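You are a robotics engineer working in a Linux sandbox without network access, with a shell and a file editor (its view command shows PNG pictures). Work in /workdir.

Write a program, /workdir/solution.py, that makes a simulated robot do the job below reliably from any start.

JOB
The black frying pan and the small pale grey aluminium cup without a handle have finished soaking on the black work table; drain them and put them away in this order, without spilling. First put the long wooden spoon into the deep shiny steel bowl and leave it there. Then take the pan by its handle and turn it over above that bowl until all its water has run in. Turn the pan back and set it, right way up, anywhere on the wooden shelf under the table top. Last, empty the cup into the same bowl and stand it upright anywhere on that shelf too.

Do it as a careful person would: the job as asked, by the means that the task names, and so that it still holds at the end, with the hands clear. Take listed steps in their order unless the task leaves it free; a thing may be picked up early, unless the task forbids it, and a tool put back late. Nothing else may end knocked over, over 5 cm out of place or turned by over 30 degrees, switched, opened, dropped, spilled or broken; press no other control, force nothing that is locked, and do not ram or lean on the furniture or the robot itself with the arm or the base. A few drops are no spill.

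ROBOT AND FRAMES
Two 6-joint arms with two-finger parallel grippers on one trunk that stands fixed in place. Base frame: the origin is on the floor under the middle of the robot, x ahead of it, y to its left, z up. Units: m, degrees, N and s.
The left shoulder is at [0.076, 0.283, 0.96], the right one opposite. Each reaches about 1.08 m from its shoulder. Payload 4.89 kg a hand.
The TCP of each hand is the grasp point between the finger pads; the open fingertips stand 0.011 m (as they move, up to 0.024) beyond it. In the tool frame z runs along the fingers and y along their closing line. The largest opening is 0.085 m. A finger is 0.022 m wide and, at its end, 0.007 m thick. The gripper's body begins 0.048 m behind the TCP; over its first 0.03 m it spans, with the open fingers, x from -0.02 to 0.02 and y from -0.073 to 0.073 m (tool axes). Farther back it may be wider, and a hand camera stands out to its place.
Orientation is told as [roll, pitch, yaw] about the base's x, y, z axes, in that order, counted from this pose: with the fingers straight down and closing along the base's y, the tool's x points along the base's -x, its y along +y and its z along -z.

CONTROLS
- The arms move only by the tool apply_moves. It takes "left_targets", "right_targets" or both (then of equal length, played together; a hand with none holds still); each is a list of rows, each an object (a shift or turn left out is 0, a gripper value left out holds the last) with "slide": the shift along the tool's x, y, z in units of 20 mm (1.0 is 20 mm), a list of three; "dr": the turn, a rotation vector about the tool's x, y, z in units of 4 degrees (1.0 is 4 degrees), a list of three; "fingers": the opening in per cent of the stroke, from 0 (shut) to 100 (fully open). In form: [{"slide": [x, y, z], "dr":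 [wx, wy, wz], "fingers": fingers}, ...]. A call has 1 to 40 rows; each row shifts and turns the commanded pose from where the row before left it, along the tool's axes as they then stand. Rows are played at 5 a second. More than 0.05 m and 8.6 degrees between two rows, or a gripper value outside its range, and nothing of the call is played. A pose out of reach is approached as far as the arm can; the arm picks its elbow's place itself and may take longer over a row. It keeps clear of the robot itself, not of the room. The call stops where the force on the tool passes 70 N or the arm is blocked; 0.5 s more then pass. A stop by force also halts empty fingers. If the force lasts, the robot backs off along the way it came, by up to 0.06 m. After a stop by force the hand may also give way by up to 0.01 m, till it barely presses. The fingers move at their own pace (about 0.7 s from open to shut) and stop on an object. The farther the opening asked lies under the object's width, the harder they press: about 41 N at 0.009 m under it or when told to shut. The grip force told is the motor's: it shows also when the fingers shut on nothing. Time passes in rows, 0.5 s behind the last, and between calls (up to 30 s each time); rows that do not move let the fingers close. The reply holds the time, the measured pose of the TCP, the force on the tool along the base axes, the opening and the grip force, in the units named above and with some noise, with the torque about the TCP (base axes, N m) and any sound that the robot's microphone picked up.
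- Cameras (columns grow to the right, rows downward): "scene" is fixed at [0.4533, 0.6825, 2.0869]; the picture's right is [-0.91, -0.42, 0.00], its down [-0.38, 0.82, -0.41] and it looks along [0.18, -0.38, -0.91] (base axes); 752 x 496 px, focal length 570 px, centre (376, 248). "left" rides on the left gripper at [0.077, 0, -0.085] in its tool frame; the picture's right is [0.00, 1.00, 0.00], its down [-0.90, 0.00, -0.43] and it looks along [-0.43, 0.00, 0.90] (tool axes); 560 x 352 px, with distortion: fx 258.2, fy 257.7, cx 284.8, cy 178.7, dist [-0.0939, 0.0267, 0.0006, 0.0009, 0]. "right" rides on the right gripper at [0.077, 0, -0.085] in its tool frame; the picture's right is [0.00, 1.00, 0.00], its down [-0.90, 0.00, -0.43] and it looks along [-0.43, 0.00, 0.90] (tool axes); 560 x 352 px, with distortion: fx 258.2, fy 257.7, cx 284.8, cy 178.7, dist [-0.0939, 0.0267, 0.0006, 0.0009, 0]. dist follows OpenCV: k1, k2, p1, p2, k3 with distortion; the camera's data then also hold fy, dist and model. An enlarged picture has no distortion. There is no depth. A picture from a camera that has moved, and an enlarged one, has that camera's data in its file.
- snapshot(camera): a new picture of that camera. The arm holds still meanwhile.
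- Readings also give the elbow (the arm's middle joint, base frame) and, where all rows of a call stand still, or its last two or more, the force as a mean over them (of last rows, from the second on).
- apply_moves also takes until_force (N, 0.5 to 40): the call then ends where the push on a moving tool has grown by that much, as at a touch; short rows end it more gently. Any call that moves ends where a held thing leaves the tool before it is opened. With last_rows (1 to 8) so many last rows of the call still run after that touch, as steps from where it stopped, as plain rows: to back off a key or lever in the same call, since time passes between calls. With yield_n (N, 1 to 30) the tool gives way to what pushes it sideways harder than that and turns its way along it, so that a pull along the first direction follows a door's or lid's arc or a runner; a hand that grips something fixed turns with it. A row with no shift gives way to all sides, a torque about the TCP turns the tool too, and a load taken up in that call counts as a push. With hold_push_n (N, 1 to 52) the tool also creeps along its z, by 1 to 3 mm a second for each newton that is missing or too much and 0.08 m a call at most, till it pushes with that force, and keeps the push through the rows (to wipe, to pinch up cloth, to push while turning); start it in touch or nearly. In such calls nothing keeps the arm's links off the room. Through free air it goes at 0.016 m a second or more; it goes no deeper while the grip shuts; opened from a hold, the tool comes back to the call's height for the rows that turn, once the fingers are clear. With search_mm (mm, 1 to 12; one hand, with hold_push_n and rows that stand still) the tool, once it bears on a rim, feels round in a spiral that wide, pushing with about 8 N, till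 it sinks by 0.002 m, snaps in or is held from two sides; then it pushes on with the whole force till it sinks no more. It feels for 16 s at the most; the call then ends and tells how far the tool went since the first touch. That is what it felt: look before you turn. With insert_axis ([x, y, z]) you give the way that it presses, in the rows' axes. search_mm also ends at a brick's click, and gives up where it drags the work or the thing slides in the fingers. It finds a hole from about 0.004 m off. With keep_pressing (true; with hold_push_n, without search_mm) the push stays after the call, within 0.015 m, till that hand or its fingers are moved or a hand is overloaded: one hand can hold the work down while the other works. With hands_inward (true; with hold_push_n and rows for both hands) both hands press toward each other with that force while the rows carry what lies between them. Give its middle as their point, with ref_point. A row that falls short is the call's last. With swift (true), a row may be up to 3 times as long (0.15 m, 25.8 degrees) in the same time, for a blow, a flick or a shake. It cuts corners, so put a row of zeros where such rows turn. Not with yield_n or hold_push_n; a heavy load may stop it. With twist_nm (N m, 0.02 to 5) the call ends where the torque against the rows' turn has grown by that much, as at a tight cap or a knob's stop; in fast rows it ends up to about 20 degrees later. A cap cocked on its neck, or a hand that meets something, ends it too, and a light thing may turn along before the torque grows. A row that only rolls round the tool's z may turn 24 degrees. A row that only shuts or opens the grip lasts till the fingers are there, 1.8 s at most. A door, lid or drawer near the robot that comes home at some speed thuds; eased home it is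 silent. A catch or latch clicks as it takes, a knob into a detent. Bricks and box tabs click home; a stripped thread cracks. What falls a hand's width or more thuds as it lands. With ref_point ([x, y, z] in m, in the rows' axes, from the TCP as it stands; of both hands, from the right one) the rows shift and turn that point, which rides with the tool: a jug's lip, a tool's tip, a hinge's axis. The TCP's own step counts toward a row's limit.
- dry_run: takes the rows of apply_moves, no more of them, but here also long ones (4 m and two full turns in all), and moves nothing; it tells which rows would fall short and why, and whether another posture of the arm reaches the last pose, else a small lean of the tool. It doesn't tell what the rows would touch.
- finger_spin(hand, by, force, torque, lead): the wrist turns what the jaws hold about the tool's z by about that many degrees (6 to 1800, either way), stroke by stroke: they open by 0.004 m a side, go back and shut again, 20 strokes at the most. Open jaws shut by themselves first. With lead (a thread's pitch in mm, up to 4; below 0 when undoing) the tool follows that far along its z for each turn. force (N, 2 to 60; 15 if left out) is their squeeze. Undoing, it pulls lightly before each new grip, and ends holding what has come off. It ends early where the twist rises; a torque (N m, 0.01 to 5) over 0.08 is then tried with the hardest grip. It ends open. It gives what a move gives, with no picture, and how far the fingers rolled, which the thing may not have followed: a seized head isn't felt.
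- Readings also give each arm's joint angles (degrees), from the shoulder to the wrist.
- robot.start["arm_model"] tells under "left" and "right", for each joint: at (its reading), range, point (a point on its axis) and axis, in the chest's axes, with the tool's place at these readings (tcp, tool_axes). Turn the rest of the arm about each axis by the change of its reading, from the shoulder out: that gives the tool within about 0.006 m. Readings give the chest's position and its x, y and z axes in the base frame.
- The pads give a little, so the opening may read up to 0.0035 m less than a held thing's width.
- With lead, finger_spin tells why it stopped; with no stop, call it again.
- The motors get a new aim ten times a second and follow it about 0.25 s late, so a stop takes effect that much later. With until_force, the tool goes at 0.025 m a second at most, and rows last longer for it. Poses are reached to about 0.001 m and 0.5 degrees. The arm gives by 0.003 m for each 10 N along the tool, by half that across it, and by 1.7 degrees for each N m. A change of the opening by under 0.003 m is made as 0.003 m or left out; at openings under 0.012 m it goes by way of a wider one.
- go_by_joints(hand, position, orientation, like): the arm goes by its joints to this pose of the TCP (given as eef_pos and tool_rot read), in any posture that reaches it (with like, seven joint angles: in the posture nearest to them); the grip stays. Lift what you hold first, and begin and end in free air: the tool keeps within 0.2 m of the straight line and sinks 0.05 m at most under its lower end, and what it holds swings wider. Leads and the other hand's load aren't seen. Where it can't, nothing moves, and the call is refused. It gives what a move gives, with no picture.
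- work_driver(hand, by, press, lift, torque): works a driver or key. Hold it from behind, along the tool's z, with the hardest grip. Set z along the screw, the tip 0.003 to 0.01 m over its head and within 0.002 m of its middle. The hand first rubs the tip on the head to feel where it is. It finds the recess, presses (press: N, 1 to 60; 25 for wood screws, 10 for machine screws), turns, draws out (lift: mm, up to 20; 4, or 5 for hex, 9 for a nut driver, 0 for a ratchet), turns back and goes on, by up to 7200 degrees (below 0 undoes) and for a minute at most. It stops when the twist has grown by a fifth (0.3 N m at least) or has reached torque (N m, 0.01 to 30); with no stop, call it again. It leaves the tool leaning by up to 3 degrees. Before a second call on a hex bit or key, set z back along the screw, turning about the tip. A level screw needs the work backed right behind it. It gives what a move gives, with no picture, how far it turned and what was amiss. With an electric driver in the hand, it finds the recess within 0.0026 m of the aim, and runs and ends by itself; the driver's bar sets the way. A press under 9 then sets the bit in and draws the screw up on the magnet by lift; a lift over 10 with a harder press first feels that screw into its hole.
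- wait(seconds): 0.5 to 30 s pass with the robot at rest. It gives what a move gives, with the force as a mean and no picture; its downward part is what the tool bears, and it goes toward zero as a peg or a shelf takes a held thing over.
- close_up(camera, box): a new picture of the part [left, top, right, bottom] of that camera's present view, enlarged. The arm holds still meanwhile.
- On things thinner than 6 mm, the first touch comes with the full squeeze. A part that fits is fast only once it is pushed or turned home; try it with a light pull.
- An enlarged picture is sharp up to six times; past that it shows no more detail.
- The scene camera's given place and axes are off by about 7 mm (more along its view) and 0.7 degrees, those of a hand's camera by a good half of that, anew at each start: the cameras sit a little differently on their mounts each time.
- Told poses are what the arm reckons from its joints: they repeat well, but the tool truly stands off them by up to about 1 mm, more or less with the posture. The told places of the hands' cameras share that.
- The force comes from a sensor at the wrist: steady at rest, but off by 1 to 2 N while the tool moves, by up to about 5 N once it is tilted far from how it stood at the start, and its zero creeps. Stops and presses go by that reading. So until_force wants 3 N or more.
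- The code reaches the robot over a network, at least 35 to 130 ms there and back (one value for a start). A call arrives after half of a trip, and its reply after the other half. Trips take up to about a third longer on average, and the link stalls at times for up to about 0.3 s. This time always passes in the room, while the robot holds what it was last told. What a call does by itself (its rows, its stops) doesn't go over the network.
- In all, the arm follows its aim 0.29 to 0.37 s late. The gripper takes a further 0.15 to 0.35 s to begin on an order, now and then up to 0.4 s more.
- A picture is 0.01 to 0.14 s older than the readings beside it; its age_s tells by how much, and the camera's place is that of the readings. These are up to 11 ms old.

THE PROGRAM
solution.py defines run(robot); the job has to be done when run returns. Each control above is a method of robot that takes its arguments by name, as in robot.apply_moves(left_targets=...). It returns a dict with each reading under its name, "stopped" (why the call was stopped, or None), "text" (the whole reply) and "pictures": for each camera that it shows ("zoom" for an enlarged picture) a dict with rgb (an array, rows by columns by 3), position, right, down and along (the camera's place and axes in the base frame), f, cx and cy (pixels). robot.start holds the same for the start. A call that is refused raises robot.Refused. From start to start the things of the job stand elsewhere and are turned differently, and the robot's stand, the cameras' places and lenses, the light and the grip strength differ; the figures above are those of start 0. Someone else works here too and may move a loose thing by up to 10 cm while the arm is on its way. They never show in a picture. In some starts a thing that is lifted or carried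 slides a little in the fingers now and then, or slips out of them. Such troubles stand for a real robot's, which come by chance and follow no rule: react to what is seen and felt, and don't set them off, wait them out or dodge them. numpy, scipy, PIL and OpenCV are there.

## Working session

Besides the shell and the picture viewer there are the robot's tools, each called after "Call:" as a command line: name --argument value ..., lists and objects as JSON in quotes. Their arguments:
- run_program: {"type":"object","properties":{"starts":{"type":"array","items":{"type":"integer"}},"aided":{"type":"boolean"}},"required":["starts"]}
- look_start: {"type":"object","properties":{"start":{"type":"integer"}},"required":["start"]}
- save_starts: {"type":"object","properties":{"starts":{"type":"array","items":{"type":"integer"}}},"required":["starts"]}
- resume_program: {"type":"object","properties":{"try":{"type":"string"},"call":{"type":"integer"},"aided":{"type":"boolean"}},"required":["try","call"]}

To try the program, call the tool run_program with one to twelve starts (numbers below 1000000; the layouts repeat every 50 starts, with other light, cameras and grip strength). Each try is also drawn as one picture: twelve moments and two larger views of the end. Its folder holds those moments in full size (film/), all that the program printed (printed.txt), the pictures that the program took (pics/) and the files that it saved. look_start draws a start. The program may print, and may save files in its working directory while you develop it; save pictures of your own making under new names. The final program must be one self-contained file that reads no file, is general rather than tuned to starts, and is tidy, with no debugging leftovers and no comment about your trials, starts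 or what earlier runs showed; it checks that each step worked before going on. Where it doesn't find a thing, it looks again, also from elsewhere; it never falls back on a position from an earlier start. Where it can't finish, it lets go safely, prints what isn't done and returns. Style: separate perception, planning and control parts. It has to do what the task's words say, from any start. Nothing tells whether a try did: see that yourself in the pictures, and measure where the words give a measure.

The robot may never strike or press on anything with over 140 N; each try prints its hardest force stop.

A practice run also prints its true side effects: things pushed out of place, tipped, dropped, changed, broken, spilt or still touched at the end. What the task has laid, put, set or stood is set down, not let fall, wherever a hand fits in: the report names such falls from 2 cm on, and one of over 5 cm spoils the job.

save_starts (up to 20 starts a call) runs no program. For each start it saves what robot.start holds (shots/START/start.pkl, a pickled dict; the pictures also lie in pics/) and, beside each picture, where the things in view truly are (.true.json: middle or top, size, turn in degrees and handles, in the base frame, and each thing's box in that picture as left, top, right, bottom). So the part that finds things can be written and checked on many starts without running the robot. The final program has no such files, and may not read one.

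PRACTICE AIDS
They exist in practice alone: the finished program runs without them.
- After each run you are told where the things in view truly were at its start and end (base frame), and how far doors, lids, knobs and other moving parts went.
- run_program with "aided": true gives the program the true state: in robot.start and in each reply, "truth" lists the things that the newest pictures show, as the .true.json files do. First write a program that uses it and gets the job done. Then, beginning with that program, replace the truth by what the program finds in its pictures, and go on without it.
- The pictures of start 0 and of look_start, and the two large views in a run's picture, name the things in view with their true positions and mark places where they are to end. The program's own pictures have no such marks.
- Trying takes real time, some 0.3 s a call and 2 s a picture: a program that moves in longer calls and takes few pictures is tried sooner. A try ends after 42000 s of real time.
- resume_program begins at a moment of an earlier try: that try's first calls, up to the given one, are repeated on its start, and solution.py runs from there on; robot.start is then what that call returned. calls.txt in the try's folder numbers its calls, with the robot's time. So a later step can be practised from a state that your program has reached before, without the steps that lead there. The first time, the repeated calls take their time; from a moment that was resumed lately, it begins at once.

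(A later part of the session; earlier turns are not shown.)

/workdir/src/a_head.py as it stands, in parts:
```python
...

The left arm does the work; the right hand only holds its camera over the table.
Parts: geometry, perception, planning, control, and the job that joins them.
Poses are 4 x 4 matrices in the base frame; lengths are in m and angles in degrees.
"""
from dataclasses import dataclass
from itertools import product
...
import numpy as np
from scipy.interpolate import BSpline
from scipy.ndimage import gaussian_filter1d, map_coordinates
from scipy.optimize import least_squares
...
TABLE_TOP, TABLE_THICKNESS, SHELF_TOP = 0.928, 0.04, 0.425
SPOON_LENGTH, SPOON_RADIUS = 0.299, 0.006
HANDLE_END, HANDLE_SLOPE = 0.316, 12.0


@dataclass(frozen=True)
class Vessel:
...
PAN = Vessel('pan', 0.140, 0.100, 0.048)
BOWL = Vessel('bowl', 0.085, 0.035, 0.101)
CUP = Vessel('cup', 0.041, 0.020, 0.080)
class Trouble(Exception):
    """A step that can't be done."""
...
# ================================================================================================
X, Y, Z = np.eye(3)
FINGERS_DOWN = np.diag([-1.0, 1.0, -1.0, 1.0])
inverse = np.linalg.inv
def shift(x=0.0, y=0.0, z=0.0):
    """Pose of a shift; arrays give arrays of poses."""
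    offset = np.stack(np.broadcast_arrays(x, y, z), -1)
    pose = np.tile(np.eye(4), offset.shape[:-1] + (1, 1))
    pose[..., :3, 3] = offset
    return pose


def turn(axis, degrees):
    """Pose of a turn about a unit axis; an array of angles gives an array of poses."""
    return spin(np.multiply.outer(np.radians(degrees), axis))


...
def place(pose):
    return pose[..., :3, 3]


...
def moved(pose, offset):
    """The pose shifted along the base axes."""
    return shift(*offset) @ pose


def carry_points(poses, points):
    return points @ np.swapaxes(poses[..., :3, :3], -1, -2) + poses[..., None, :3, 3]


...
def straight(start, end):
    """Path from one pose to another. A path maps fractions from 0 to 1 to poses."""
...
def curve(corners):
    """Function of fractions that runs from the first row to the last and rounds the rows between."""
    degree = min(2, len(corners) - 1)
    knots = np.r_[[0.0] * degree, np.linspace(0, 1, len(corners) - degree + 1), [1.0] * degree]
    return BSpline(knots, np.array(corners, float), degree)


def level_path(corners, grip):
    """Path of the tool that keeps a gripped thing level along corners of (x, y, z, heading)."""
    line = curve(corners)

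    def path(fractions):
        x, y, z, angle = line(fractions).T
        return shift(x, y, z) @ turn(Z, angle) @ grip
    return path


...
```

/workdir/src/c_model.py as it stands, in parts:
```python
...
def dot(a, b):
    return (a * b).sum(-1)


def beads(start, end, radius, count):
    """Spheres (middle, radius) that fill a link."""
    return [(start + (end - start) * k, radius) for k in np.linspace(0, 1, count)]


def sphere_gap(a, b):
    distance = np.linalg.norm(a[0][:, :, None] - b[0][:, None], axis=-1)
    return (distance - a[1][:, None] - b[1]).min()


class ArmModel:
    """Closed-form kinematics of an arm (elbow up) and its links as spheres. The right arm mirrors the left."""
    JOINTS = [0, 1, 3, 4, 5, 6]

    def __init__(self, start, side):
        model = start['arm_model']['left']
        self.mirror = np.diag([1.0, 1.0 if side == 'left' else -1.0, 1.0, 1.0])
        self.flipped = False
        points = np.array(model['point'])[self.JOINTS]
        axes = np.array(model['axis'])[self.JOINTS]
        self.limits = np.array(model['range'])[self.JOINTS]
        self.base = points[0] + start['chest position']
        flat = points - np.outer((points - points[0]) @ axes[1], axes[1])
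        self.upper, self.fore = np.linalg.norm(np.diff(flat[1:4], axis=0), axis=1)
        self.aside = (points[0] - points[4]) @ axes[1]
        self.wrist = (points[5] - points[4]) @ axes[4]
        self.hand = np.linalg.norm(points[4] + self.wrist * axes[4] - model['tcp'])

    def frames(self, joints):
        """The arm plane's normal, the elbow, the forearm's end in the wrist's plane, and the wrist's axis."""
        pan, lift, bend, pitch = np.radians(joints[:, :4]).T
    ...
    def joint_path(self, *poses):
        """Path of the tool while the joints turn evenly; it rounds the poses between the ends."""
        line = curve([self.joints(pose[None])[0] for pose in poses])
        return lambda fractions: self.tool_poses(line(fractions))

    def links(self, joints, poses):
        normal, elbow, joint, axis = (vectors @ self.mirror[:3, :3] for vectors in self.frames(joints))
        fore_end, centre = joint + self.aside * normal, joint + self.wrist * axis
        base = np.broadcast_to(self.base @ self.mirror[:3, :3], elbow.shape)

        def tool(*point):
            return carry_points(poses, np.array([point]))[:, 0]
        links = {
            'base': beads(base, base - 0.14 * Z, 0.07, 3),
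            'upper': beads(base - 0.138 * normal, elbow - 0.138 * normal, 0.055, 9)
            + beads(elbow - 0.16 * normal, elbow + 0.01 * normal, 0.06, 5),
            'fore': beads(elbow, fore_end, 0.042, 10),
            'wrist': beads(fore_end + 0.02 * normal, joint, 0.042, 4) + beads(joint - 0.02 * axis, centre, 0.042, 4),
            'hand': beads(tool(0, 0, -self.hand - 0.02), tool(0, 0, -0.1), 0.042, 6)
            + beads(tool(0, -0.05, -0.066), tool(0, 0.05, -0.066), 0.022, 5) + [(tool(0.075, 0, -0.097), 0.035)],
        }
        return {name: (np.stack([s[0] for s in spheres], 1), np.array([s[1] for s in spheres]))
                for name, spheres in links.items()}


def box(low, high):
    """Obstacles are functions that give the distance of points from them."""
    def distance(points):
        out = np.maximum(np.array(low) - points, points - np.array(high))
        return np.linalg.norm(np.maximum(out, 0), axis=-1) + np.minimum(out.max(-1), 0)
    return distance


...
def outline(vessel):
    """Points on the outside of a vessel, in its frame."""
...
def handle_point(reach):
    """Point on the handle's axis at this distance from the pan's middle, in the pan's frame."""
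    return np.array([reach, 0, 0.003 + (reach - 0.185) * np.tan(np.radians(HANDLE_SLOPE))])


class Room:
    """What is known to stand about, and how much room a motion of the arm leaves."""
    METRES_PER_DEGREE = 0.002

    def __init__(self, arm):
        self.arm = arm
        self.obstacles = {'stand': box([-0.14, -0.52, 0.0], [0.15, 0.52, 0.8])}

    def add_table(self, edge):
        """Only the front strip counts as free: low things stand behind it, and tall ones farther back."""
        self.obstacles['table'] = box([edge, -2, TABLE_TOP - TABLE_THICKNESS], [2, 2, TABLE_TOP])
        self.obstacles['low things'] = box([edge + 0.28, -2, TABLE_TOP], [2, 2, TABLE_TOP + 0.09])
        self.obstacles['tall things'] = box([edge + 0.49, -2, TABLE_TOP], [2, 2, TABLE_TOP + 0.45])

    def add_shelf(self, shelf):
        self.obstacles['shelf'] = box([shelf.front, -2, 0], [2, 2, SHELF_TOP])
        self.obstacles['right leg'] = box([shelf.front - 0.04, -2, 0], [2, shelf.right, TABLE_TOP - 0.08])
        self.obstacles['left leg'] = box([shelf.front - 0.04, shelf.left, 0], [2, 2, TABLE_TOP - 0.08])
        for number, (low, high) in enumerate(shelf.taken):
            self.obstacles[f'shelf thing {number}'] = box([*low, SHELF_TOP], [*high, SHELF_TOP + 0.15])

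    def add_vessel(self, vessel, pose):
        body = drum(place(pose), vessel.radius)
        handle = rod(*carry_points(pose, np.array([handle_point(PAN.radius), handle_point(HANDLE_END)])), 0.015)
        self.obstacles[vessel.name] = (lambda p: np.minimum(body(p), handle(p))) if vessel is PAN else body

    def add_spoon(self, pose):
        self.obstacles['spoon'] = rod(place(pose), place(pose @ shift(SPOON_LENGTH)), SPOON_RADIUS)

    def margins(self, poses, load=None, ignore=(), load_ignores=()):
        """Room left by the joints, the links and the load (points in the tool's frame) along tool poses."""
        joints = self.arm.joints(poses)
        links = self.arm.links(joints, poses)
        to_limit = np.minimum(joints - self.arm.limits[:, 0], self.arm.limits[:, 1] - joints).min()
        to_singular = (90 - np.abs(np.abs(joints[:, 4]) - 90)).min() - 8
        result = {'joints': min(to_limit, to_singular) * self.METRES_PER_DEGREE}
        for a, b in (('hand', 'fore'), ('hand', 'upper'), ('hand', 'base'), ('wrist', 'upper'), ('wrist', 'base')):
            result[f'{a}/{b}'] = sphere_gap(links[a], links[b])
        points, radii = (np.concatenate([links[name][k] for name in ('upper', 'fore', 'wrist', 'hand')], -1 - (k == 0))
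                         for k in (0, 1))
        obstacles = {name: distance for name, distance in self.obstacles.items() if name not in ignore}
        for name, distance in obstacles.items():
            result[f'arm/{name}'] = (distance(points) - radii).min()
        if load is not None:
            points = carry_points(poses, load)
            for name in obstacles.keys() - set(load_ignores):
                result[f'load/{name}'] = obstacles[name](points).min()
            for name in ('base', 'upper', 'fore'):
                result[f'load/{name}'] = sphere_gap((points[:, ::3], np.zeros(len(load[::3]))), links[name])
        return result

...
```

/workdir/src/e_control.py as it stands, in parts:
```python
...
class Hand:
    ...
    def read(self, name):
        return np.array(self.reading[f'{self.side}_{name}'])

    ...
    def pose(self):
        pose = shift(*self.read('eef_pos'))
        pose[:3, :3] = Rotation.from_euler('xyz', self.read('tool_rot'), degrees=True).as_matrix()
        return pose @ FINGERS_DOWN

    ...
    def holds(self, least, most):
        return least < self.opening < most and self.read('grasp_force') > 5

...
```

```bash
cd /workdir; python3 - <<'E'
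import re
s=open('src/c_model.py').read()
s=s.replace('''def sphere_gap(a, b):
    distance = np.linalg.norm(a[0][:, :, None] - b[0][:, None], axis=-1)
    return (distance - a[1][:, None] - b[1]).min()
''','''def joined(links, *names):
    """The spheres of several links as (middles for each pose, radii)."""
    return np.concatenate([links[name][0] for name in names], 1), np.concatenate([links[name][1] for name in names])


def sphere_gap(a, b):
    squares = dot(a[0], a[0])[:, :, None] + dot(b[0], b[0])[:, None] - 2 * a[0] @ np.swapaxes(b[0], 1, 2)
    return (np.sqrt(np.abs(squares)) - a[1][:, None] - b[1]).min((1, 2))
''')
s=s.replace('''    JOINTS = [0, 1, 3, 4, 5, 6]

    def __init__(self, start, side):
        model = start['arm_model']['left']
        self.mirror = np.diag([1.0, 1.0 if side == 'left' else -1.0, 1.0, 1.0])
        self.flipped = False
''','''    JOINTS = [0, 1, 3, 4, 5, 6]
    GRIPPER = np.array([(0, y * side, z, radius) for side in (1, -1) for y, z, radius
                        in ((0.02, 0, 0.018), (0.028, -0.028, 0.018), (0.044, -0.058, 0.021), (0.042, -0.085, 0.02))]
                       + [(0.08, 0, -0.097, 0.027), (-0.042, 0, -0.102, 0.022)]
                       + [(0, 0, z, 0.04) for z in np.linspace(-0.105, -0.3, 6)])

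    def __init__(self, start, side):
        model = start['arm_model']['left']
        self.side, self.pose, self.flipped = side, None, False
        self.mirror = np.diag([1.0, 1.0 if side == 'left' else -1.0, 1.0, 1.0])
''')
a=s.index("\n        def tool(*point):"); b=s.index("def box(low, high)")
s=s[:a]+'''        links = {
            'base': beads(base, base - 0.14 * Z, 0.07, 3),
            'upper': beads(base - 0.138 * normal, elbow - 0.138 * normal, 0.055, 7)
            + beads(elbow - 0.16 * normal, elbow + 0.01 * normal, 0.06, 4),
            'fore': beads(elbow, fore_end, 0.042, 9),
            'wrist': beads(fore_end + 0.02 * normal, joint, 0.042, 4) + beads(joint - 0.02 * axis, centre, 0.042, 3),
        }
        links = {name: (np.stack([s[0] for s in spheres], 1), np.array([s[1] for s in spheres]))
                 for name, spheres in links.items()}
        return {**links, 'hand': (carry_points(poses, self.GRIPPER[:, :3]), self.GRIPPER[:, 3])}


'''+s[b:]
s=s.replace('''    """What is known to stand about, and how much room a motion of the arm leaves."""
    METRES_PER_DEGREE = 0.002

    def __init__(self, arm):
        self.arm = arm
''','''    """What is known to stand about, and how much room a motion of the arms leaves."""
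    METRES_PER_DEGREE = 0.002

    def __init__(self, arms):
        self.arms = arms
''')
a=s.index("    def margins(self")
s=s[:a]+'''    def margins(self, moves, load=None, ignore=(), load_ignores=()):
        """Room left by joints, links and load at each step. Moves map arms to tool poses; other arms stand still."""
        obstacles = {name: distance for name, distance in self.obstacles.items() if name not in ignore}
        result, links = {}, {}
        for arm in self.arms:
            poses = moves.get(arm, arm.pose[None])
            joints = arm.joints(poses)
            links[arm] = own = arm.links(joints, poses)
            if arm not in moves:
                continue
            to_limit = np.minimum(joints - arm.limits[:, 0], arm.limits[:, 1] - joints).min(1)
            to_singular = np.minimum(90 - np.abs(np.abs(joints[:, 4]) - 90), joints[:, 2]) - 10
            result[arm.side, 'joints'] = np.minimum(to_limit, to_singular) * self.METRES_PER_DEGREE
            result[arm.side, 'itself'] = np.minimum(sphere_gap(own['hand'], own['fore']), sphere_gap(
                joined(own, 'wrist', 'hand'), joined(own, 'base', 'upper')))
            points, radii = joined(own, 'upper', 'fore', 'wrist', 'hand')
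            for name, distance in obstacles.items():
                result[arm.side, name] = (distance(points) - radii).min(1)
        result['left', 'right'] = sphere_gap(*(joined(own, *own) for own in links.values()))
        if load is not None:
            for name in obstacles.keys() - set(load_ignores):
                result['load', name] = obstacles[name](load).min(1)
            for arm, own in links.items():
                parts = joined(own, 'base', 'upper', 'fore', *(() if arm in moves else ('wrist', 'hand')))
                result['load', arm.side] = sphere_gap((load[:, ::2], np.zeros(load[:, ::2].shape[1])), parts)
        return result

    def margin(self, moves, load=None, ignore=(), load_ignores=()):
        return min(room.min() for room in self.margins(moves, load, ignore, load_ignores).values())


'''
open('src/c_model.py','w').write(s)
E
cat > dev/offl.py <<'E'
import pickle,time,json,glob,sys,itertools
for f in ('a_head','c_model','d_plan'): exec(open(f'/workdir/src/{f}.py').read())
from types import SimpleNamespace as NS
np.set_printoptions(suppress=True,precision=3,linewidth=220)
def layout(k):
    T={}
    for f in glob.glob(f'/workdir/shots/{k}/pics/*.true.json'):
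        for t in json.load(open(f))['things']: T[t['name'].split()[-1]]=t
    return T
st=pickle.load(open('/workdir/shots/0/start.pkl','rb'))
L,R=ArmModel(st,'left'),ArmModel(st,'right')
L.pose=shift(0.45,0.33,1.28)@FINGERS_DOWN; R.pose=shift(0.35,-0.35,1.28)@FINGERS_DOWN
def mkshelf(off): return NS(front=0.72,right=0.11+off,left=1.08+off,taken=[((0.85,0.68+off),(1.15,1.05+off))])
def mkroom(off):
    room=Room([L,R]); room.add_table(0.57); room.add_shelf(mkshelf(off)); return room
def worst(m): k=min(m,key=lambda k:m[k].min()); return f'{m[k].min():.3f}{k}@{m[k].argmin()}/{len(m[k])}'
def hgrip(reach,alpha,cam,rho=0,depth=0.005):
    handle=shift(*handle_point(reach))@turn(Y,-HANDLE_SLOPE)
    return handle@turn(X,rho)@turn(Z,alpha)@turn(Y,-90)@turn(Z,-90*cam)@shift(z=-depth)
class Wrapped(ArmModel):
    def joints(s,p):
        q=ArmModel.joints(s,p); mid=s.limits.mean(1); return (q-mid+180)%360-180+mid
def wrap(on):
    for a in(L,R): a.__class__=Wrapped if on else ArmModel
def pose6(C):
    C=np.atleast_2d(C); return shift(*C[:,:3].T)@turn(Z,C[:,3])@turn(Y,C[:,4])@turn(X,C[:,5])
def each(room,P,GL,GR,**kw):
    out=[]
    for i in range(0,len(P),500):
        p=P[i:i+500]; m=room.margins({L:p@GL,R:p@GR},carry_points(p,outline(PAN)),**kw); out.append(np.min(list(m.values()),0))
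    return np.concatenate(out)
E
cat > /tmp/t9.py <<'E'
exec(open('/workdir/dev/offl.py').read())
wrap(True); L.flipped=True
room=mkroom(0)
for gl,gr in (((-70,1),(25,1,90)),((-70,-1),(18,1,90))):
  GL,GR=hgrip(0.17,*gl),hgrip(0.297,*gr)
  for pitch,roll in ((0,0),(-20,0),(-40,0),(0,-20),(0,-40),(-20,-20),(-30,-30),(0,20)):
    C=np.array(list(itertools.product((0.37,0.40,0.43,0.46),np.arange(0.0,0.9,0.06),(0.91,),np.arange(190,300,10.),(pitch,),(roll,))))
    m=each(room,pose6(C),GL,GR); i=np.argsort(-m)[:3]
    print(gl,gr,pitch,roll,'n',(m>0.015).sum(),[(round(m[j],3),C[j,[0,1,3]].round(2).tolist()) for j in i])
E
time python3 /tmp/t9.py | sed 's/np.float64//g'
```

```text
(-70, 1) (25, 1, 90) 0 0 n 36 [((0.031), [0.4, 0.48, 280.0]), ((0.031), [0.4, 0.36, 260.0]), ((0.03), [0.4, 0.42, 270.0])]
(-70, 1) (25, 1, 90) -20 0 n 100 [((0.048), [0.37, 0.24, 240.0]), ((0.048), [0.37, 0.18, 230.0]), ((0.048), [0.37, 0.0, 200.0])]
(-70, 1) (25, 1, 90) -40 0 n 115 [((0.048), [0.4, 0.0, 200.0]), ((0.048), [0.43, 0.0, 190.0]), ((0.048), [0.4, 0.12, 210.0])]
(-70, 1) (25, 1, 90) 0 -20 n 96 [((0.045), [0.4, 0.48, 270.0]), ((0.045), [0.4, 0.42, 260.0]), ((0.045), [0.4, 0.36, 260.0])]
(-70, 1) (25, 1, 90) 0 -40 n 159 [((0.048), [0.43, 0.18, 260.0]), ((0.047), [0.4, 0.18, 260.0]), ((0.044), [0.43, 0.36, 250.0])]
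(-70, 1) (25, 1, 90) -20 -20 n 195 [((0.048), [0.4, 0.12, 250.0]), ((0.048), [0.4, 0.3, 240.0]), ((0.048), [0.37, 0.18, 250.0])]
(-70, 1) (25, 1, 90) -30 -30 n 230 [((0.048), [0.37, 0.42, 280.0]), ((0.048), [0.37, 0.42, 260.0]), ((0.048), [0.43, 0.3, 240.0])]
(-70, 1) (25, 1, 90) 0 20 n 2 [((0.021), [0.37, 0.54, 290.0]), ((0.016), [0.37, 0.48, 290.0]), ((0.015), [0.43, 0.42, 280.0])]
(-70, -1) (18, 1, 90) 0 0 n 0 [((0.009), [0.4, 0.42, 270.0]), ((0.009), [0.37, 0.54, 280.0]), ((0.009), [0.4, 0.54, 280.0])]
(-70, -1) (18, 1, 90) -20 0 n 0 [((0.009), [0.43, 0.06, 220.0]), ((0.009), [0.4, 0.54, 290.0]), ((0.009), [0.37, 0.48, 290.0])]
(-70, -1) (18, 1, 90) -40 0 n 0 [((0.009), [0.37, 0.42, 250.0]), ((0.009), [0.37, 0.42, 290.0]), ((0.009), [0.37, 0.48, 260.0])]
(-70, -1) (18, 1, 90) 0 -20 n 0 [((0.009), [0.46, 0.84, 260.0]), ((0.009), [0.46, 0.54, 270.0]), ((0.009), [0.37, 0.36, 270.0])]
(-70, -1) (18, 1, 90) 0 -40 n 0 [((0.009), [0.4, 0.42, 260.0]), ((0.009), [0.43, 0.18, 250.0]), ((0.009), [0.4, 0.3, 250.0])]
(-70, -1) (18, 1, 90) -20 -20 n 0 [((0.009), [0.37, 0.18, 210.0]), ((0.009), [0.37, 0.18, 220.0]), ((0.009), [0.37, 0.12, 230.0])]
(-70, -1) (18, 1, 90) -30 -30 n 0 [((0.009), [0.37, 0.12, 240.0]), ((0.009), [0.37, 0.42, 270.0]), ((0.009), [0.43, 0.0, 210.0])]
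(-70, -1) (18, 1, 90) 0 20 n 0 [((0.009), [0.37, 0.42, 290.0]), ((0.009), [0.43, 0.48, 280.0]), ((0.009), [0.37, 0.6, 290.0])]
real	0m4.395s
user	0m2.943s
sys	0m0.374s
```

```bash
cd /workdir; python3 - <<'E'
s=open('src/a_head.py').read()
s=s.replace('''The left arm does the work; the right hand only holds its camera over the table.
''','''The pan is too heavy for one pinch: it is slid round on the table till both hands reach its handle.
''')
s=s.replace("from scipy.interpolate import BSpline\n","from scipy.interpolate import BSpline, PchipInterpolator\n")
a=s.index("def level_path"); 
s=s[:a]+'''def rounded(corners):
    """Path along corners of (x, y, z, heading, pitch, roll)."""
    line = curve(corners)

    def path(fractions):
        x, y, z, angle, pitch, roll = line(fractions).T
        return shift(x, y, z) @ turn(Z, angle) @ turn(Y, pitch) @ turn(X, roll)
    return path


def corner(pose, near=0.0):
    """A pose as a corner, with the heading that lies within half a turn of near."""
    roll, pitch, angle = Rotation.from_matrix(pose[:3, :3]).as_euler('xyz', degrees=True)
    return np.r_[place(pose), (angle - near + 180) % 360 - 180 + near, pitch, roll]


def holding(path, grips):
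    """The motion (a path for each hand) that takes a gripped thing along a path."""
    return {side: lambda fractions, grip=grip: path(fractions) @ grip for side, grip in grips.items()}


def sampled(path, count=12):
    return path(np.linspace(0, 1, count))


'''
s=s.replace("X, Y, Z = np.eye(3)\n","X, Y, Z = np.eye(3)\n")
s=s.replace("HANDLE_END, HANDLE_SLOPE = 0.316, 12.0\n","HANDLE_END, HANDLE_SLOPE = 0.316, 12.0\nLEFT, RIGHT = 'left', 'right'\n")
open('src/a_head.py','w').write(s)
s=open('src/c_model.py').read()
s=s.replace("        self.side, self.pose, self.flipped = side, None, False\n","        self.flipped = False\n").replace("start['arm_model']['left']","start['arm_model'][LEFT]").replace("if side == 'left' else","if side == LEFT else")
s=s.replace('''    def __init__(self, arms):
        self.arms = arms
''','''    def __init__(self, arms, hands):
        self.arms, self.hands = arms, hands
''')
s=s.replace('''Moves map arms to tool poses; other arms stand still."""''','''Moves are tool poses by side; other arms stand still."""''')
s=s.replace('''        for arm in self.arms:
            poses = moves.get(arm, arm.pose[None])
            joints = arm.joints(poses)
            links[arm] = own = arm.links(joints, poses)
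            if arm not in moves:''','''        for side, arm in self.arms.items():
            poses = moves.get(side, self.hands[side][None])
            joints = arm.joints(poses)
            links[side] = own = arm.links(joints, poses)
            if side not in moves:''')
s=s.replace("result[arm.side,","result[side,").replace("result['left', 'right']","result[LEFT, RIGHT]")
s=s.replace('''            for arm, own in links.items():
                parts = joined(own, 'base', 'upper', 'fore', *(() if arm in moves else ('wrist', 'hand')))
                result['load', arm.side]''','''            for side, own in links.items():
                parts = joined(own, 'base', 'upper', 'fore', *(() if side in moves else ('wrist', 'hand')))
                result['load', side]''')
open('src/c_model.py','w').write(s)
E
cat > src/d_plan.py <<'E'
# ================================================================================================
# Planning: grips and motions. A grip is the tool's pose in the frame of the thing it holds.
# ================================================================================================
AMPLE = 0.04
SPOON_BALANCE, SPOON_LEAN = 0.135, 54.0
# By tilt: how high the lip must be over the bowl's rim for the vessel and the hands to clear it,
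# and after how many seconds each tilt is reached, so that the water runs in a thin, even stream.
LIP_OVER_BOWL = {PAN: PchipInterpolator((0, 20, 40, 90, 140), (0.068, 0.046, 0.028, 0.028, 0.04)),
                 CUP: PchipInterpolator((0, 45, 60, 90, 140), (0.1, 0.07, 0.062, 0.048, 0.048))}
TILT_TIMES = {PAN: ((0, 10, 20, 26, 36, 60, 140), (0, 1.8, 5, 6.6, 8.4, 11, 17)),
              CUP: ((0, 20, 50, 75, 140), (0, 1.4, 4.4, 6.6, 10))}


def best(what, options, margin, cost=lambda option: 0.0, least=0.008):
    """The option that leaves most room, up to an ample margin, at least cost."""
    chosen, score = None, -np.inf
    for option in sorted(options, key=cost):
        if AMPLE - cost(option) <= score:
            break
        room = margin(option)
        if room >= least and min(room, AMPLE) - cost(option) > score:
            chosen, score = option, min(room, AMPLE) - cost(option)
    if chosen is None:
        raise Trouble(f'there is no room to {what}')
    return chosen


def spoon_grip(flip, slant):
    """From above at its point of balance, so that it has no urge to swing."""
    return shift(SPOON_BALANCE) @ turn(Y, slant) @ turn(Z, flip) @ FINGERS_DOWN @ shift(z=-0.006)


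def pan_pinch(lean):
    """From above on the handle. It can't bear the pan, but slides and turns it on the table."""
    return shift(*handle_point(0.18)) @ turn(Y, -lean) @ turn(Z, 180) @ FINGERS_DOWN


def handle_grip(reach, slant, roll):
    handle = shift(*handle_point(reach)) @ turn(Y, -HANDLE_SLOPE)
    return handle @ turn(X, roll) @ turn(Z, slant) @ turn(Y, -90) @ turn(Z, -90) @ shift(z=-0.005)


# The left jaws shut from above and below near the pan, the right ones from both sides at the handle's end.
PAN_GRIPS = {LEFT: handle_grip(0.175, -70, 0), RIGHT: handle_grip(0.297, 25, 90)}
# From the side, camera on top, low down where the cup is narrow enough for the jaws.
CUP_GRIP = shift(z=0.035 - CUP.height) @ turn(Y, -75) @ turn(Z, 180) @ FINGERS_DOWN @ shift(z=-0.005)


def spoon_in_bowl(bowl, angle):
    """The spoon with its tip just over the bowl's bottom and its shaft just over the rim."""
    return shift(*place(bowl)) @ turn(Z, angle) @ shift(-0.022, 0, 0.012 - BOWL.height) @ turn(Y, -SPOON_LEAN)


@dataclass(frozen=True)
class Pour:
    """A vessel's turn about its lip, which stays low over the bowl's middle."""
    vessel: Vessel
    lip: float       # the way from the lip to the vessel's middle, counted from its heading
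    first: float     # its heading while level
    swing: float     # by how much the heading grows in a tilt of 120 degrees
    tilt: float      # the farthest tilt

    def poses(self, bowl, tilts):
        tilts = np.asarray(tilts, float)
        way = self.first + self.swing * np.minimum(tilts / 120, 1) + self.lip
        lip = shift(*place(bowl)) @ turn(Z, way) @ shift(0.005, 0, LIP_OVER_BOWL[self.vessel](tilts))
        return lip @ turn(Y, -tilts) @ shift(self.vessel.radius) @ turn(Z, -self.lip)

    def tilts(self, rate):
        """The tilts at this many steps a second, with a gentle start and end."""
        angles, times = TILT_TIMES[self.vessel]
        tilts = PchipInterpolator(times, angles)(np.arange(0, np.interp(self.tilt, angles, times), 1 / rate))
        return gaussian_filter1d(np.r_[[0.0] * 3, tilts, [self.tilt] * 5], 1.5, mode='nearest')


class Planner:
    """Chooses among ways to do each step by the room that they leave."""

    def __init__(self, start, hands):
        self.arms = {side: ArmModel(start, side) for side in (LEFT, RIGHT)}
        self.room = Room(self.arms, hands)
        self.hands, self.edge, self.shelf = hands, None, None

    @contextmanager
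    def wrist_flipped(self):
        """Plan for the left arm's other posture, in which its camera stays on top of a level hand."""
        before, self.arms[LEFT].flipped = self.arms[LEFT].flipped, True
        try:
            yield
        finally:
            self.arms[LEFT].flipped = before

    def carrying_margin(self, vessel, grips, poses, ignore=(), load_ignores=()):
        return self.room.margin({side: poses @ grip for side, grip in grips.items()},
                                carry_points(poses, outline(vessel)), (vessel.name, *ignore), load_ignores)

    def transit(self, side, goal, load=None, ignore=()):
        """Motion through free air: direct, else over the things, else round the table's edge."""
        start, sign = self.hands[side], 1 if side == LEFT else -1

        def margin(poses):
            return self.room.margin({side: poses}, None if load is None else carry_points(poses, load), ignore)
        ways = [[]] + [[moved(start, offset), moved(goal, offset)] for offset
                       in (0.08 * Z, 0.16 * Z, 0.15 * (Z + sign * Y), 0.15 * sign * Y, 0.1 * (Z - X), 0.3 * Z)]
        if min(place(start)[2], place(goal)[2]) < TABLE_TOP:
            low, high = sorted((start, goal), key=lambda pose: place(pose)[2])
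            for back, y, z, dip in product((0.1, 0.17), (0.3, 0.1, 0.55, 0.75), (0.65, 0.78), (0, 1)):
                gates = [shift(self.edge - back, sign * y, height) @ turn(Y, -10) @ FINGERS_DOWN for height in (z, 1.2)]
                if dip:
                    gates[0][:3, :3] = straight(low, gates[1])([0.4])[0, :3, :3]
                ways.append(gates if low is start else gates[::-1])
        needed = min(AMPLE, margin(start[None]), margin(goal[None])) - 0.006
        rated = []
        for way in ways:
            path = self.arms[side].joint_path(start, *way, goal)
            rated.append((margin(sampled(path, 30)), path))
            if rated[-1][0] >= max(needed, 0.002):
                return {side: path}
        room, path = max(rated, key=lambda pair: pair[0])
        if room < 0.008:
            raise Trouble(f'there is no free way for the {side} arm')
        return {side: path}

    def pour_margin(self, pour, grips, bowl):
        poses = pour.poses(bowl, np.linspace(0, pour.tilt, 10))
        return self.carrying_margin(pour.vessel, grips, poses, ('pan',), ('bowl',))

    def pan_pour(self, grips, bowl):
        """The lip lies between the pan's nose and its side; the nearer the nose, the less the grips bear."""
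        options = [Pour(PAN, *values) for values in product((46, 53, 60), (235, 245, 255), (35, 45, 55), (132, 120, 105))]
        with self.wrist_flipped():
            return best('turn the pan over', options, lambda pour: self.pour_margin(pour, grips, bowl),
                        lambda pour: pour.lip * 8e-4 - pour.tilt * 4e-4 + pour.swing * 5e-5)

    def spoon_place(self, spoon, bowl, cup):
        """Grip for the spoon and the way it leans in the bowl: out of the pan's way and not over the cup."""
        pour, free = self.pan_pour(PAN_GRIPS, bowl), {}
        for angle in np.arange(-30.0, 151, 15):
            self.room.add_spoon(spoon_in_bowl(bowl, angle) @ turn(Y, 10))
            with self.wrist_flipped():
                free[angle] = min(self.pour_margin(pour, PAN_GRIPS, bowl),
                                  0.01 + self.room.obstacles['spoon'](place(cup) + 0.1 * Z) / 4)
        del self.room.obstacles['spoon']

        def margin(option):
            ends = np.array([spoon, spoon_in_bowl(bowl, option[2])]) @ spoon_grip(*option[:2])
            return min(self.room.margin({LEFT: ends}, ignore=('pan', 'bowl')), free[option[2]])
        flip, slant, angle = best('lean the spoon in the bowl', product((0, 180), (25,), free), margin,
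                                  lambda option: abs(option[2] - 45) * 1e-4 - option[0] * 1e-5)
        return spoon_grip(flip, slant), angle

    def lifting_margin(self, pan):
        """Room for both hands to come at the handle of a pan that stands here."""
        moves = {side: pan @ grip @ shift(z=np.array([-0.07, 0])) for side, grip in PAN_GRIPS.items()}
        with self.wrist_flipped():
            return self.room.margin(moves, ignore=('pan',))

    def pan_slide(self, pan, bowl):
        """Grip and path to slide the pan clear of the bowl and turn its handle out over the table's edge."""
        start = corner(pan, -70)
        x, clear = self.edge + PAN.foot_radius - 0.01, place(bowl)[1] + BOWL.radius

        def at(y, angle):
            return np.array([x, y, start[2], angle, 0, 0])

        def goal_margin(goal):
            pose = rounded([goal, goal])([0])[0]
            return min(self.lifting_margin(pose), self.carrying_margin(PAN, {}, pose[None], ('table',)))
        goals = [at(clear + PAN.radius + gap, angle) for gap in np.arange(0.05, 0.35, 0.04) for angle in range(-145, -114, 5)]
        turning = max(start[1], clear + HANDLE_END + 0.04) if start[3] > -110 else start[1]
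        goal = best('turn the pan', goals, goal_margin, lambda goal: abs(goal[1] - turning) * 0.03)
        way = turning - start[1]
        corners = [start, at(start[1] + 0.1 * way, start[3]), at(start[1] + 0.5 * way, start[3] - 12),
                   at(turning, min(start[3] - 45, -45)), at(turning, -110), goal] if start[3] > -90 else [start, goal]
        path = rounded(corners)
        lean = best('slide the pan', (11, 20, 30, 0),
                    lambda lean: self.carrying_margin(PAN, {LEFT: pan_pinch(lean)}, sampled(path, 20),
                                                      ('low things',), ('table',)),
                    lambda lean: abs(lean - 11) * 1e-3)
        return pan_pinch(lean), corners

    def pan_to_bowl(self, grips, start, goal):
        """Path from just over the table to a place high over the goal, passing above the spoon."""
        start, goal = corner(start, 240), corner(goal, 240)

        def path(option):
            rise, back = option
            high = goal + [0, 0, rise, 0, 0, 0]
            up = np.r_[start[:2], high[2], start[3:]]
            return rounded([start, up, (up + high) / 2 - [back, 0, 0, 0, 0, 0], high])
        return path(best('carry the pan to the bowl', product((0.13, 0.16), (0.0, 0.08, -0.05)),
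                         lambda option: self.carrying_margin(PAN, grips, sampled(path(option), 20)[1:], (), ('table',)),
                         lambda option: option[0] * 0.1 + abs(option[1]) * 0.05))

    def shelf_spot(self, vessel, grips, headings):
        """Where the vessel is to stand on the shelf, as a corner."""
        def margin(spot):
            poses = sampled(rounded([spot, spot + [0, 0, 0.04, 0, 0, 0], spot + [-0.1, 0, 0.05, 0, 0, 0]]), 3)
            leaving = {side: poses[:1] @ grip @ shift(z=-0.07) for side, grip in grips.items()}
            return min(self.carrying_margin(vessel, grips, poses, (), ('shelf',)),
                       self.room.margin(leaving, ignore=(vessel.name,)))
        x = self.shelf.front + vessel.foot_radius + (0.025 if vessel is PAN else 0.045)
        spots = [np.array([x, y, SHELF_TOP + vessel.height, angle, 0, 0]) for angle in headings
                 for y in np.arange(self.shelf.right + vessel.radius, self.shelf.left - vessel.radius, 0.025)]
        return best(f'stand the {vessel.name} on the shelf', spots, margin, lambda spot: 0.003 * spot[1], 0.004)

    def shelf_route(self, vessel, grips, start, spot, gates):
        """Path from over the table through one of the gates before its edge to just over the spot on the shelf."""
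        start, goal = corner(start, spot[3]), spot + [0, 0, 0.02, 0, 0, 0]

        def path(gate):
            x, y, angle, pitch, roll = gate
            before = goal + [-0.12, 0, 0.05, 0, 0, 0]
            heights = (start[2] + 0.06, TABLE_TOP + 0.04, TABLE_TOP - 0.17)
            return rounded([start, start + [-0.03, 0, 0.05, 0, 0, 0], *([x, y, z, angle, pitch, roll] for z in heights),
                            before, goal])

        def margin(gate):
            poses = sampled(path(gate), 36)[2:-3]
            return self.carrying_margin(vessel, grips, poses, (), ('shelf', 'bowl'))
        return path(best(f'bring the {vessel.name} to the shelf', gates, margin,
                         lambda gate: (abs(gate[3]) + abs(gate[4])) * 2e-4 + abs(gate[1] - spot[1]) * 0.01))

    def pan_to_shelf(self, grips, start):
        spot = self.shelf_spot(PAN, grips, np.arange(200.0, 236, 5))
        gates = [(self.edge - back, y, angle, lean, lean) for back, y, angle, lean
                 in product((0.2, 0.22), (0.2, 0.3, 0.4, 0.5), (230, 245, 260, 275), (0, -12, -22))]
        return self.shelf_route(PAN, grips, start, spot, gates)

    def cup_to_shelf(self, grips, start):
        spot = self.shelf_spot(CUP, grips, np.arange(-45.0, 46, 15))
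        gates = [(self.edge - back, y, angle, 0, 0) for back, y, angle
                 in product((0.1, 0.14), (-0.1, 0.1, 0.3, 0.6, 0.8), (-60, -30, 0, 30, 60))]
        return self.shelf_route(CUP, grips, start, spot, gates)

    def cup_approach(self, cup):
        """The cup's pose, with the heading from which the hand comes at it."""
        def margin(angle):
            grasp = shift(*place(cup)) @ turn(Z, angle) @ CUP_GRIP
            poses = np.array([grasp @ shift(z=-0.09), grasp, moved(grasp, 0.06 * Z), moved(grasp, 0.12 * Z)])
            return self.room.margin({LEFT: poses}, ignore=('cup', 'table'))
        with self.wrist_flipped():
            angle = best('reach the cup', np.arange(-80.0, 81, 10), margin, lambda angle: abs(angle) * 5e-5)
        return shift(*place(cup)) @ turn(Z, angle)

    def cup_pour(self, grips, start, bowl):
        """How the cup pours, and the path that brings it there from just over the table."""
        start = corner(start)

        def path(option):
            pour, back = option
            goal = corner(pour.poses(bowl, [0])[0])
            high = np.r_[start[:2], goal[2] + 0.01, start[3:]]
            return rounded([start, high, (high + goal) / 2 - [back, 0, 0, 0, 0, 0], goal])

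        def margin(option):
            way = self.carrying_margin(CUP, grips, sampled(path(option), 16)[1:], ('table',))
            return min(way + 0.01, self.pour_margin(option[0], grips, bowl) + 0.01)
        pours = [Pour(CUP, lip, first, 0, 125) for lip in (-90, 90) for first in np.arange(-60.0, 61, 15)]
        option = best('empty the cup', product(pours, (0.0, 0.12)), margin,
                      lambda option: abs(option[0].first - start[3]) * 5e-5 + option[1] * 0.02, 0.015)
        return option[0], path(option)


E
sed -i 's/^from dataclasses import dataclass/from contextlib import contextmanager\nfrom dataclasses import dataclass/' src/a_head.py
cat > dev/offl.py <<'E'
import pickle,time,json,glob,sys,itertools
for f in ('a_head','c_model','d_plan'): exec(open(f'/workdir/src/{f}.py').read())
from types import SimpleNamespace as NS
np.set_printoptions(suppress=True,precision=3,linewidth=220)
def layout(k):
    T={}
    for f in glob.glob(f'/workdir/shots/{k}/pics/*.true.json'):
        for t in json.load(open(f))['things']: T[t['name'].split()[-1]]=t
    return T
st=pickle.load(open('/workdir/shots/0/start.pkl','rb'))
def mkshelf(off): return NS(front=0.72,right=0.11+off,left=1.08+off,taken=[((0.85,0.68+off),(1.15,1.05+off))])
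def setup(k):
    T=layout(k); off=round(T['pan']['centre'][1]-0.5,1) if 'pan' in T else round(T['spoon']['centre'][1]-0.5,1)
    hands={LEFT:shift(0.6,0.33+off,1.33)@FINGERS_DOWN,RIGHT:shift(0.4,-0.4,1.3)@FINGERS_DOWN}
    P=Planner(st,hands); P.edge=0.57; P.shelf=mkshelf(off); P.room.add_table(0.57); P.room.add_shelf(P.shelf)
    pan=shift(0.73,0.5+off,0.976); bowl=shift(*T['bowl']['centre'][:2],1.029); cup=shift(*T['cup']['centre'][:2],1.008)
    spoon=shift(0.731,0.35+off,0.985)@turn(Z,90)
    for v,p in((PAN,pan),(BOWL,bowl),(CUP,cup)): P.room.add_vessel(v,p)
    return P,off,pan,bowl,cup,spoon
def worst(m): k=min(m,key=lambda k:m[k].min()); return f'{m[k].min():.3f}{"/".join(k)}@{m[k].argmin()}'
_best=best; LOG=[]
def best(what,options,margin,cost=lambda o:0.0,least=0.008):
    options=list(options); t=time.time(); last={}
    try: o=_best(what,options,margin,cost,least)
    except Trouble:
        o=max(options,key=margin); spy(lambda:margin(o),f'FAIL {what} {o}'); raise
    spy(lambda:margin(o),f'{what} {o} {time.time()-t:.1f}s'); return o
def spy(f,text):
    seen=[]; orig=Room.margins
    def m(s,*a,**k): r=orig(s,*a,**k); seen.append(r); return r
    Room.margins=m; v=f(); Room.margins=orig
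    w=min(seen,key=lambda m:min(x.min() for x in m.values()))
    LOG.append(f'{text} -> {v:.3f} {worst(w)}'.replace('np.float64','').replace("Vessel(name=",'').replace('radius','r'))
E
cat > /tmp/t10.py <<'E'
exec(open('/workdir/dev/offl.py').read())
Pour.__repr__=lambda s:f'Pour({s.lip},{s.first},{s.swing},{s.tilt})'
def go(k):
    P,off,pan,bowl,cup,spoon=setup(k); LOG.clear(); H=P.hands; room=P.room
    try:
        G,a=P.spoon_place(spoon,bowl,cup); room.add_spoon(spoon_in_bowl(bowl,a)@turn(Y,10))
        G,cs=P.pan_slide(pan,bowl); pan=rounded(cs)([1])[0]; room.add_vessel(PAN,pan)
        P.arms[LEFT].flipped=True
        pour=P.pan_pour(PAN_GRIPS,bowl); s=pour.poses(bowl,[0])[0]
        P.pan_to_bowl(PAN_GRIPS,moved(pan,0.02*Z),s)
        path=P.pan_to_shelf(PAN_GRIPS,s); pan=moved(path([1])[0],-0.02*Z); room.add_vessel(PAN,pan)
        cup=P.cup_approach(cup); g={LEFT:CUP_GRIP}
        pour,path=P.cup_pour(g,moved(cup,0.015*Z),bowl)
        P.cup_to_shelf(g,pour.poses(bowl,[0])[0])
    except Trouble as e: pass
    return k,off,place(bowl)[:2],place(cup)[:2],list(LOG)
if __name__=='__main__':
  from multiprocessing import Pool
  ks=[int(a) for a in sys.argv[2:]] or range(40)
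  with Pool(2) as p:
    for k,off,b,c,log in p.imap(go,ks):
        if sys.argv[1]=='v': print(k,off,b,c); print('   '+'\n   '.join(log))
        else:
            bad=[l for l in log if 'FAIL' in l or float(l.split('-> ')[1].split()[0])<float(sys.argv[1])]
            if bad: print(k,off,b,c,' || '.join(bad))
E
export OMP_NUM_THREADS=1 OPENBLAS_NUM_THREADS=1; time python3 /tmp/t10.py v 0 32
```

```text
0 0.0 [0.679 0.142] [ 0.671 -0.114]
   turn the pan over Pour(53,235,45,105) 0.3s -> 0.035 0.035left/itself@7
   lean the spoon in the bowl (180, 25, (75.0)) 0.0s -> 0.034 0.044left/table@0
   turn the pan [   0.66     0.457    0.976 -130.       0.       0.   ] 0.2s -> 0.023 0.023left/joints@0
   slide the pan 11 0.0s -> 0.014 0.014load/tall things@0
   turn the pan over Pour(53,235,35,105) 0.3s -> 0.035 0.035left/itself@8
   FAIL carry the pan to the bowl (0.16, -0.05) -> 0.006 0.006load/spoon@3
32 0.2 [0.79  0.426] [0.666 0.182]
   turn the pan over Pour(60,235,35,105) 0.3s -> 0.026 0.026load/low things@3
   lean the spoon in the bowl (180, 25, (75.0)) 0.0s -> 0.026 0.027left/low things@1
   turn the pan [   0.66     0.701    0.976 -115.       0.       0.   ] 0.2s -> 0.012 0.012left/table@1
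   slide the pan 11 0.0s -> 0.014 0.014load/tall things@0
   turn the pan over Pour(60,235,35,105) 0.3s -> 0.026 0.026load/low things@3
   carry the pan to the bowl (0.16, 0.0) 0.0s -> 0.045 0.045left/joints@0
   stand the pan on the shelf [  0.845   0.475   0.473 220.      0.      0.   ] 0.8s -> 0.016 0.016left/shelf@0
   FAIL bring the pan to the shelf (0.36999999999999994, 0.4, 275, -22, -22) -> 0.002 0.002left/stand@25
real	0m4.206s
user	0m4.365s
sys	0m0.254s
```

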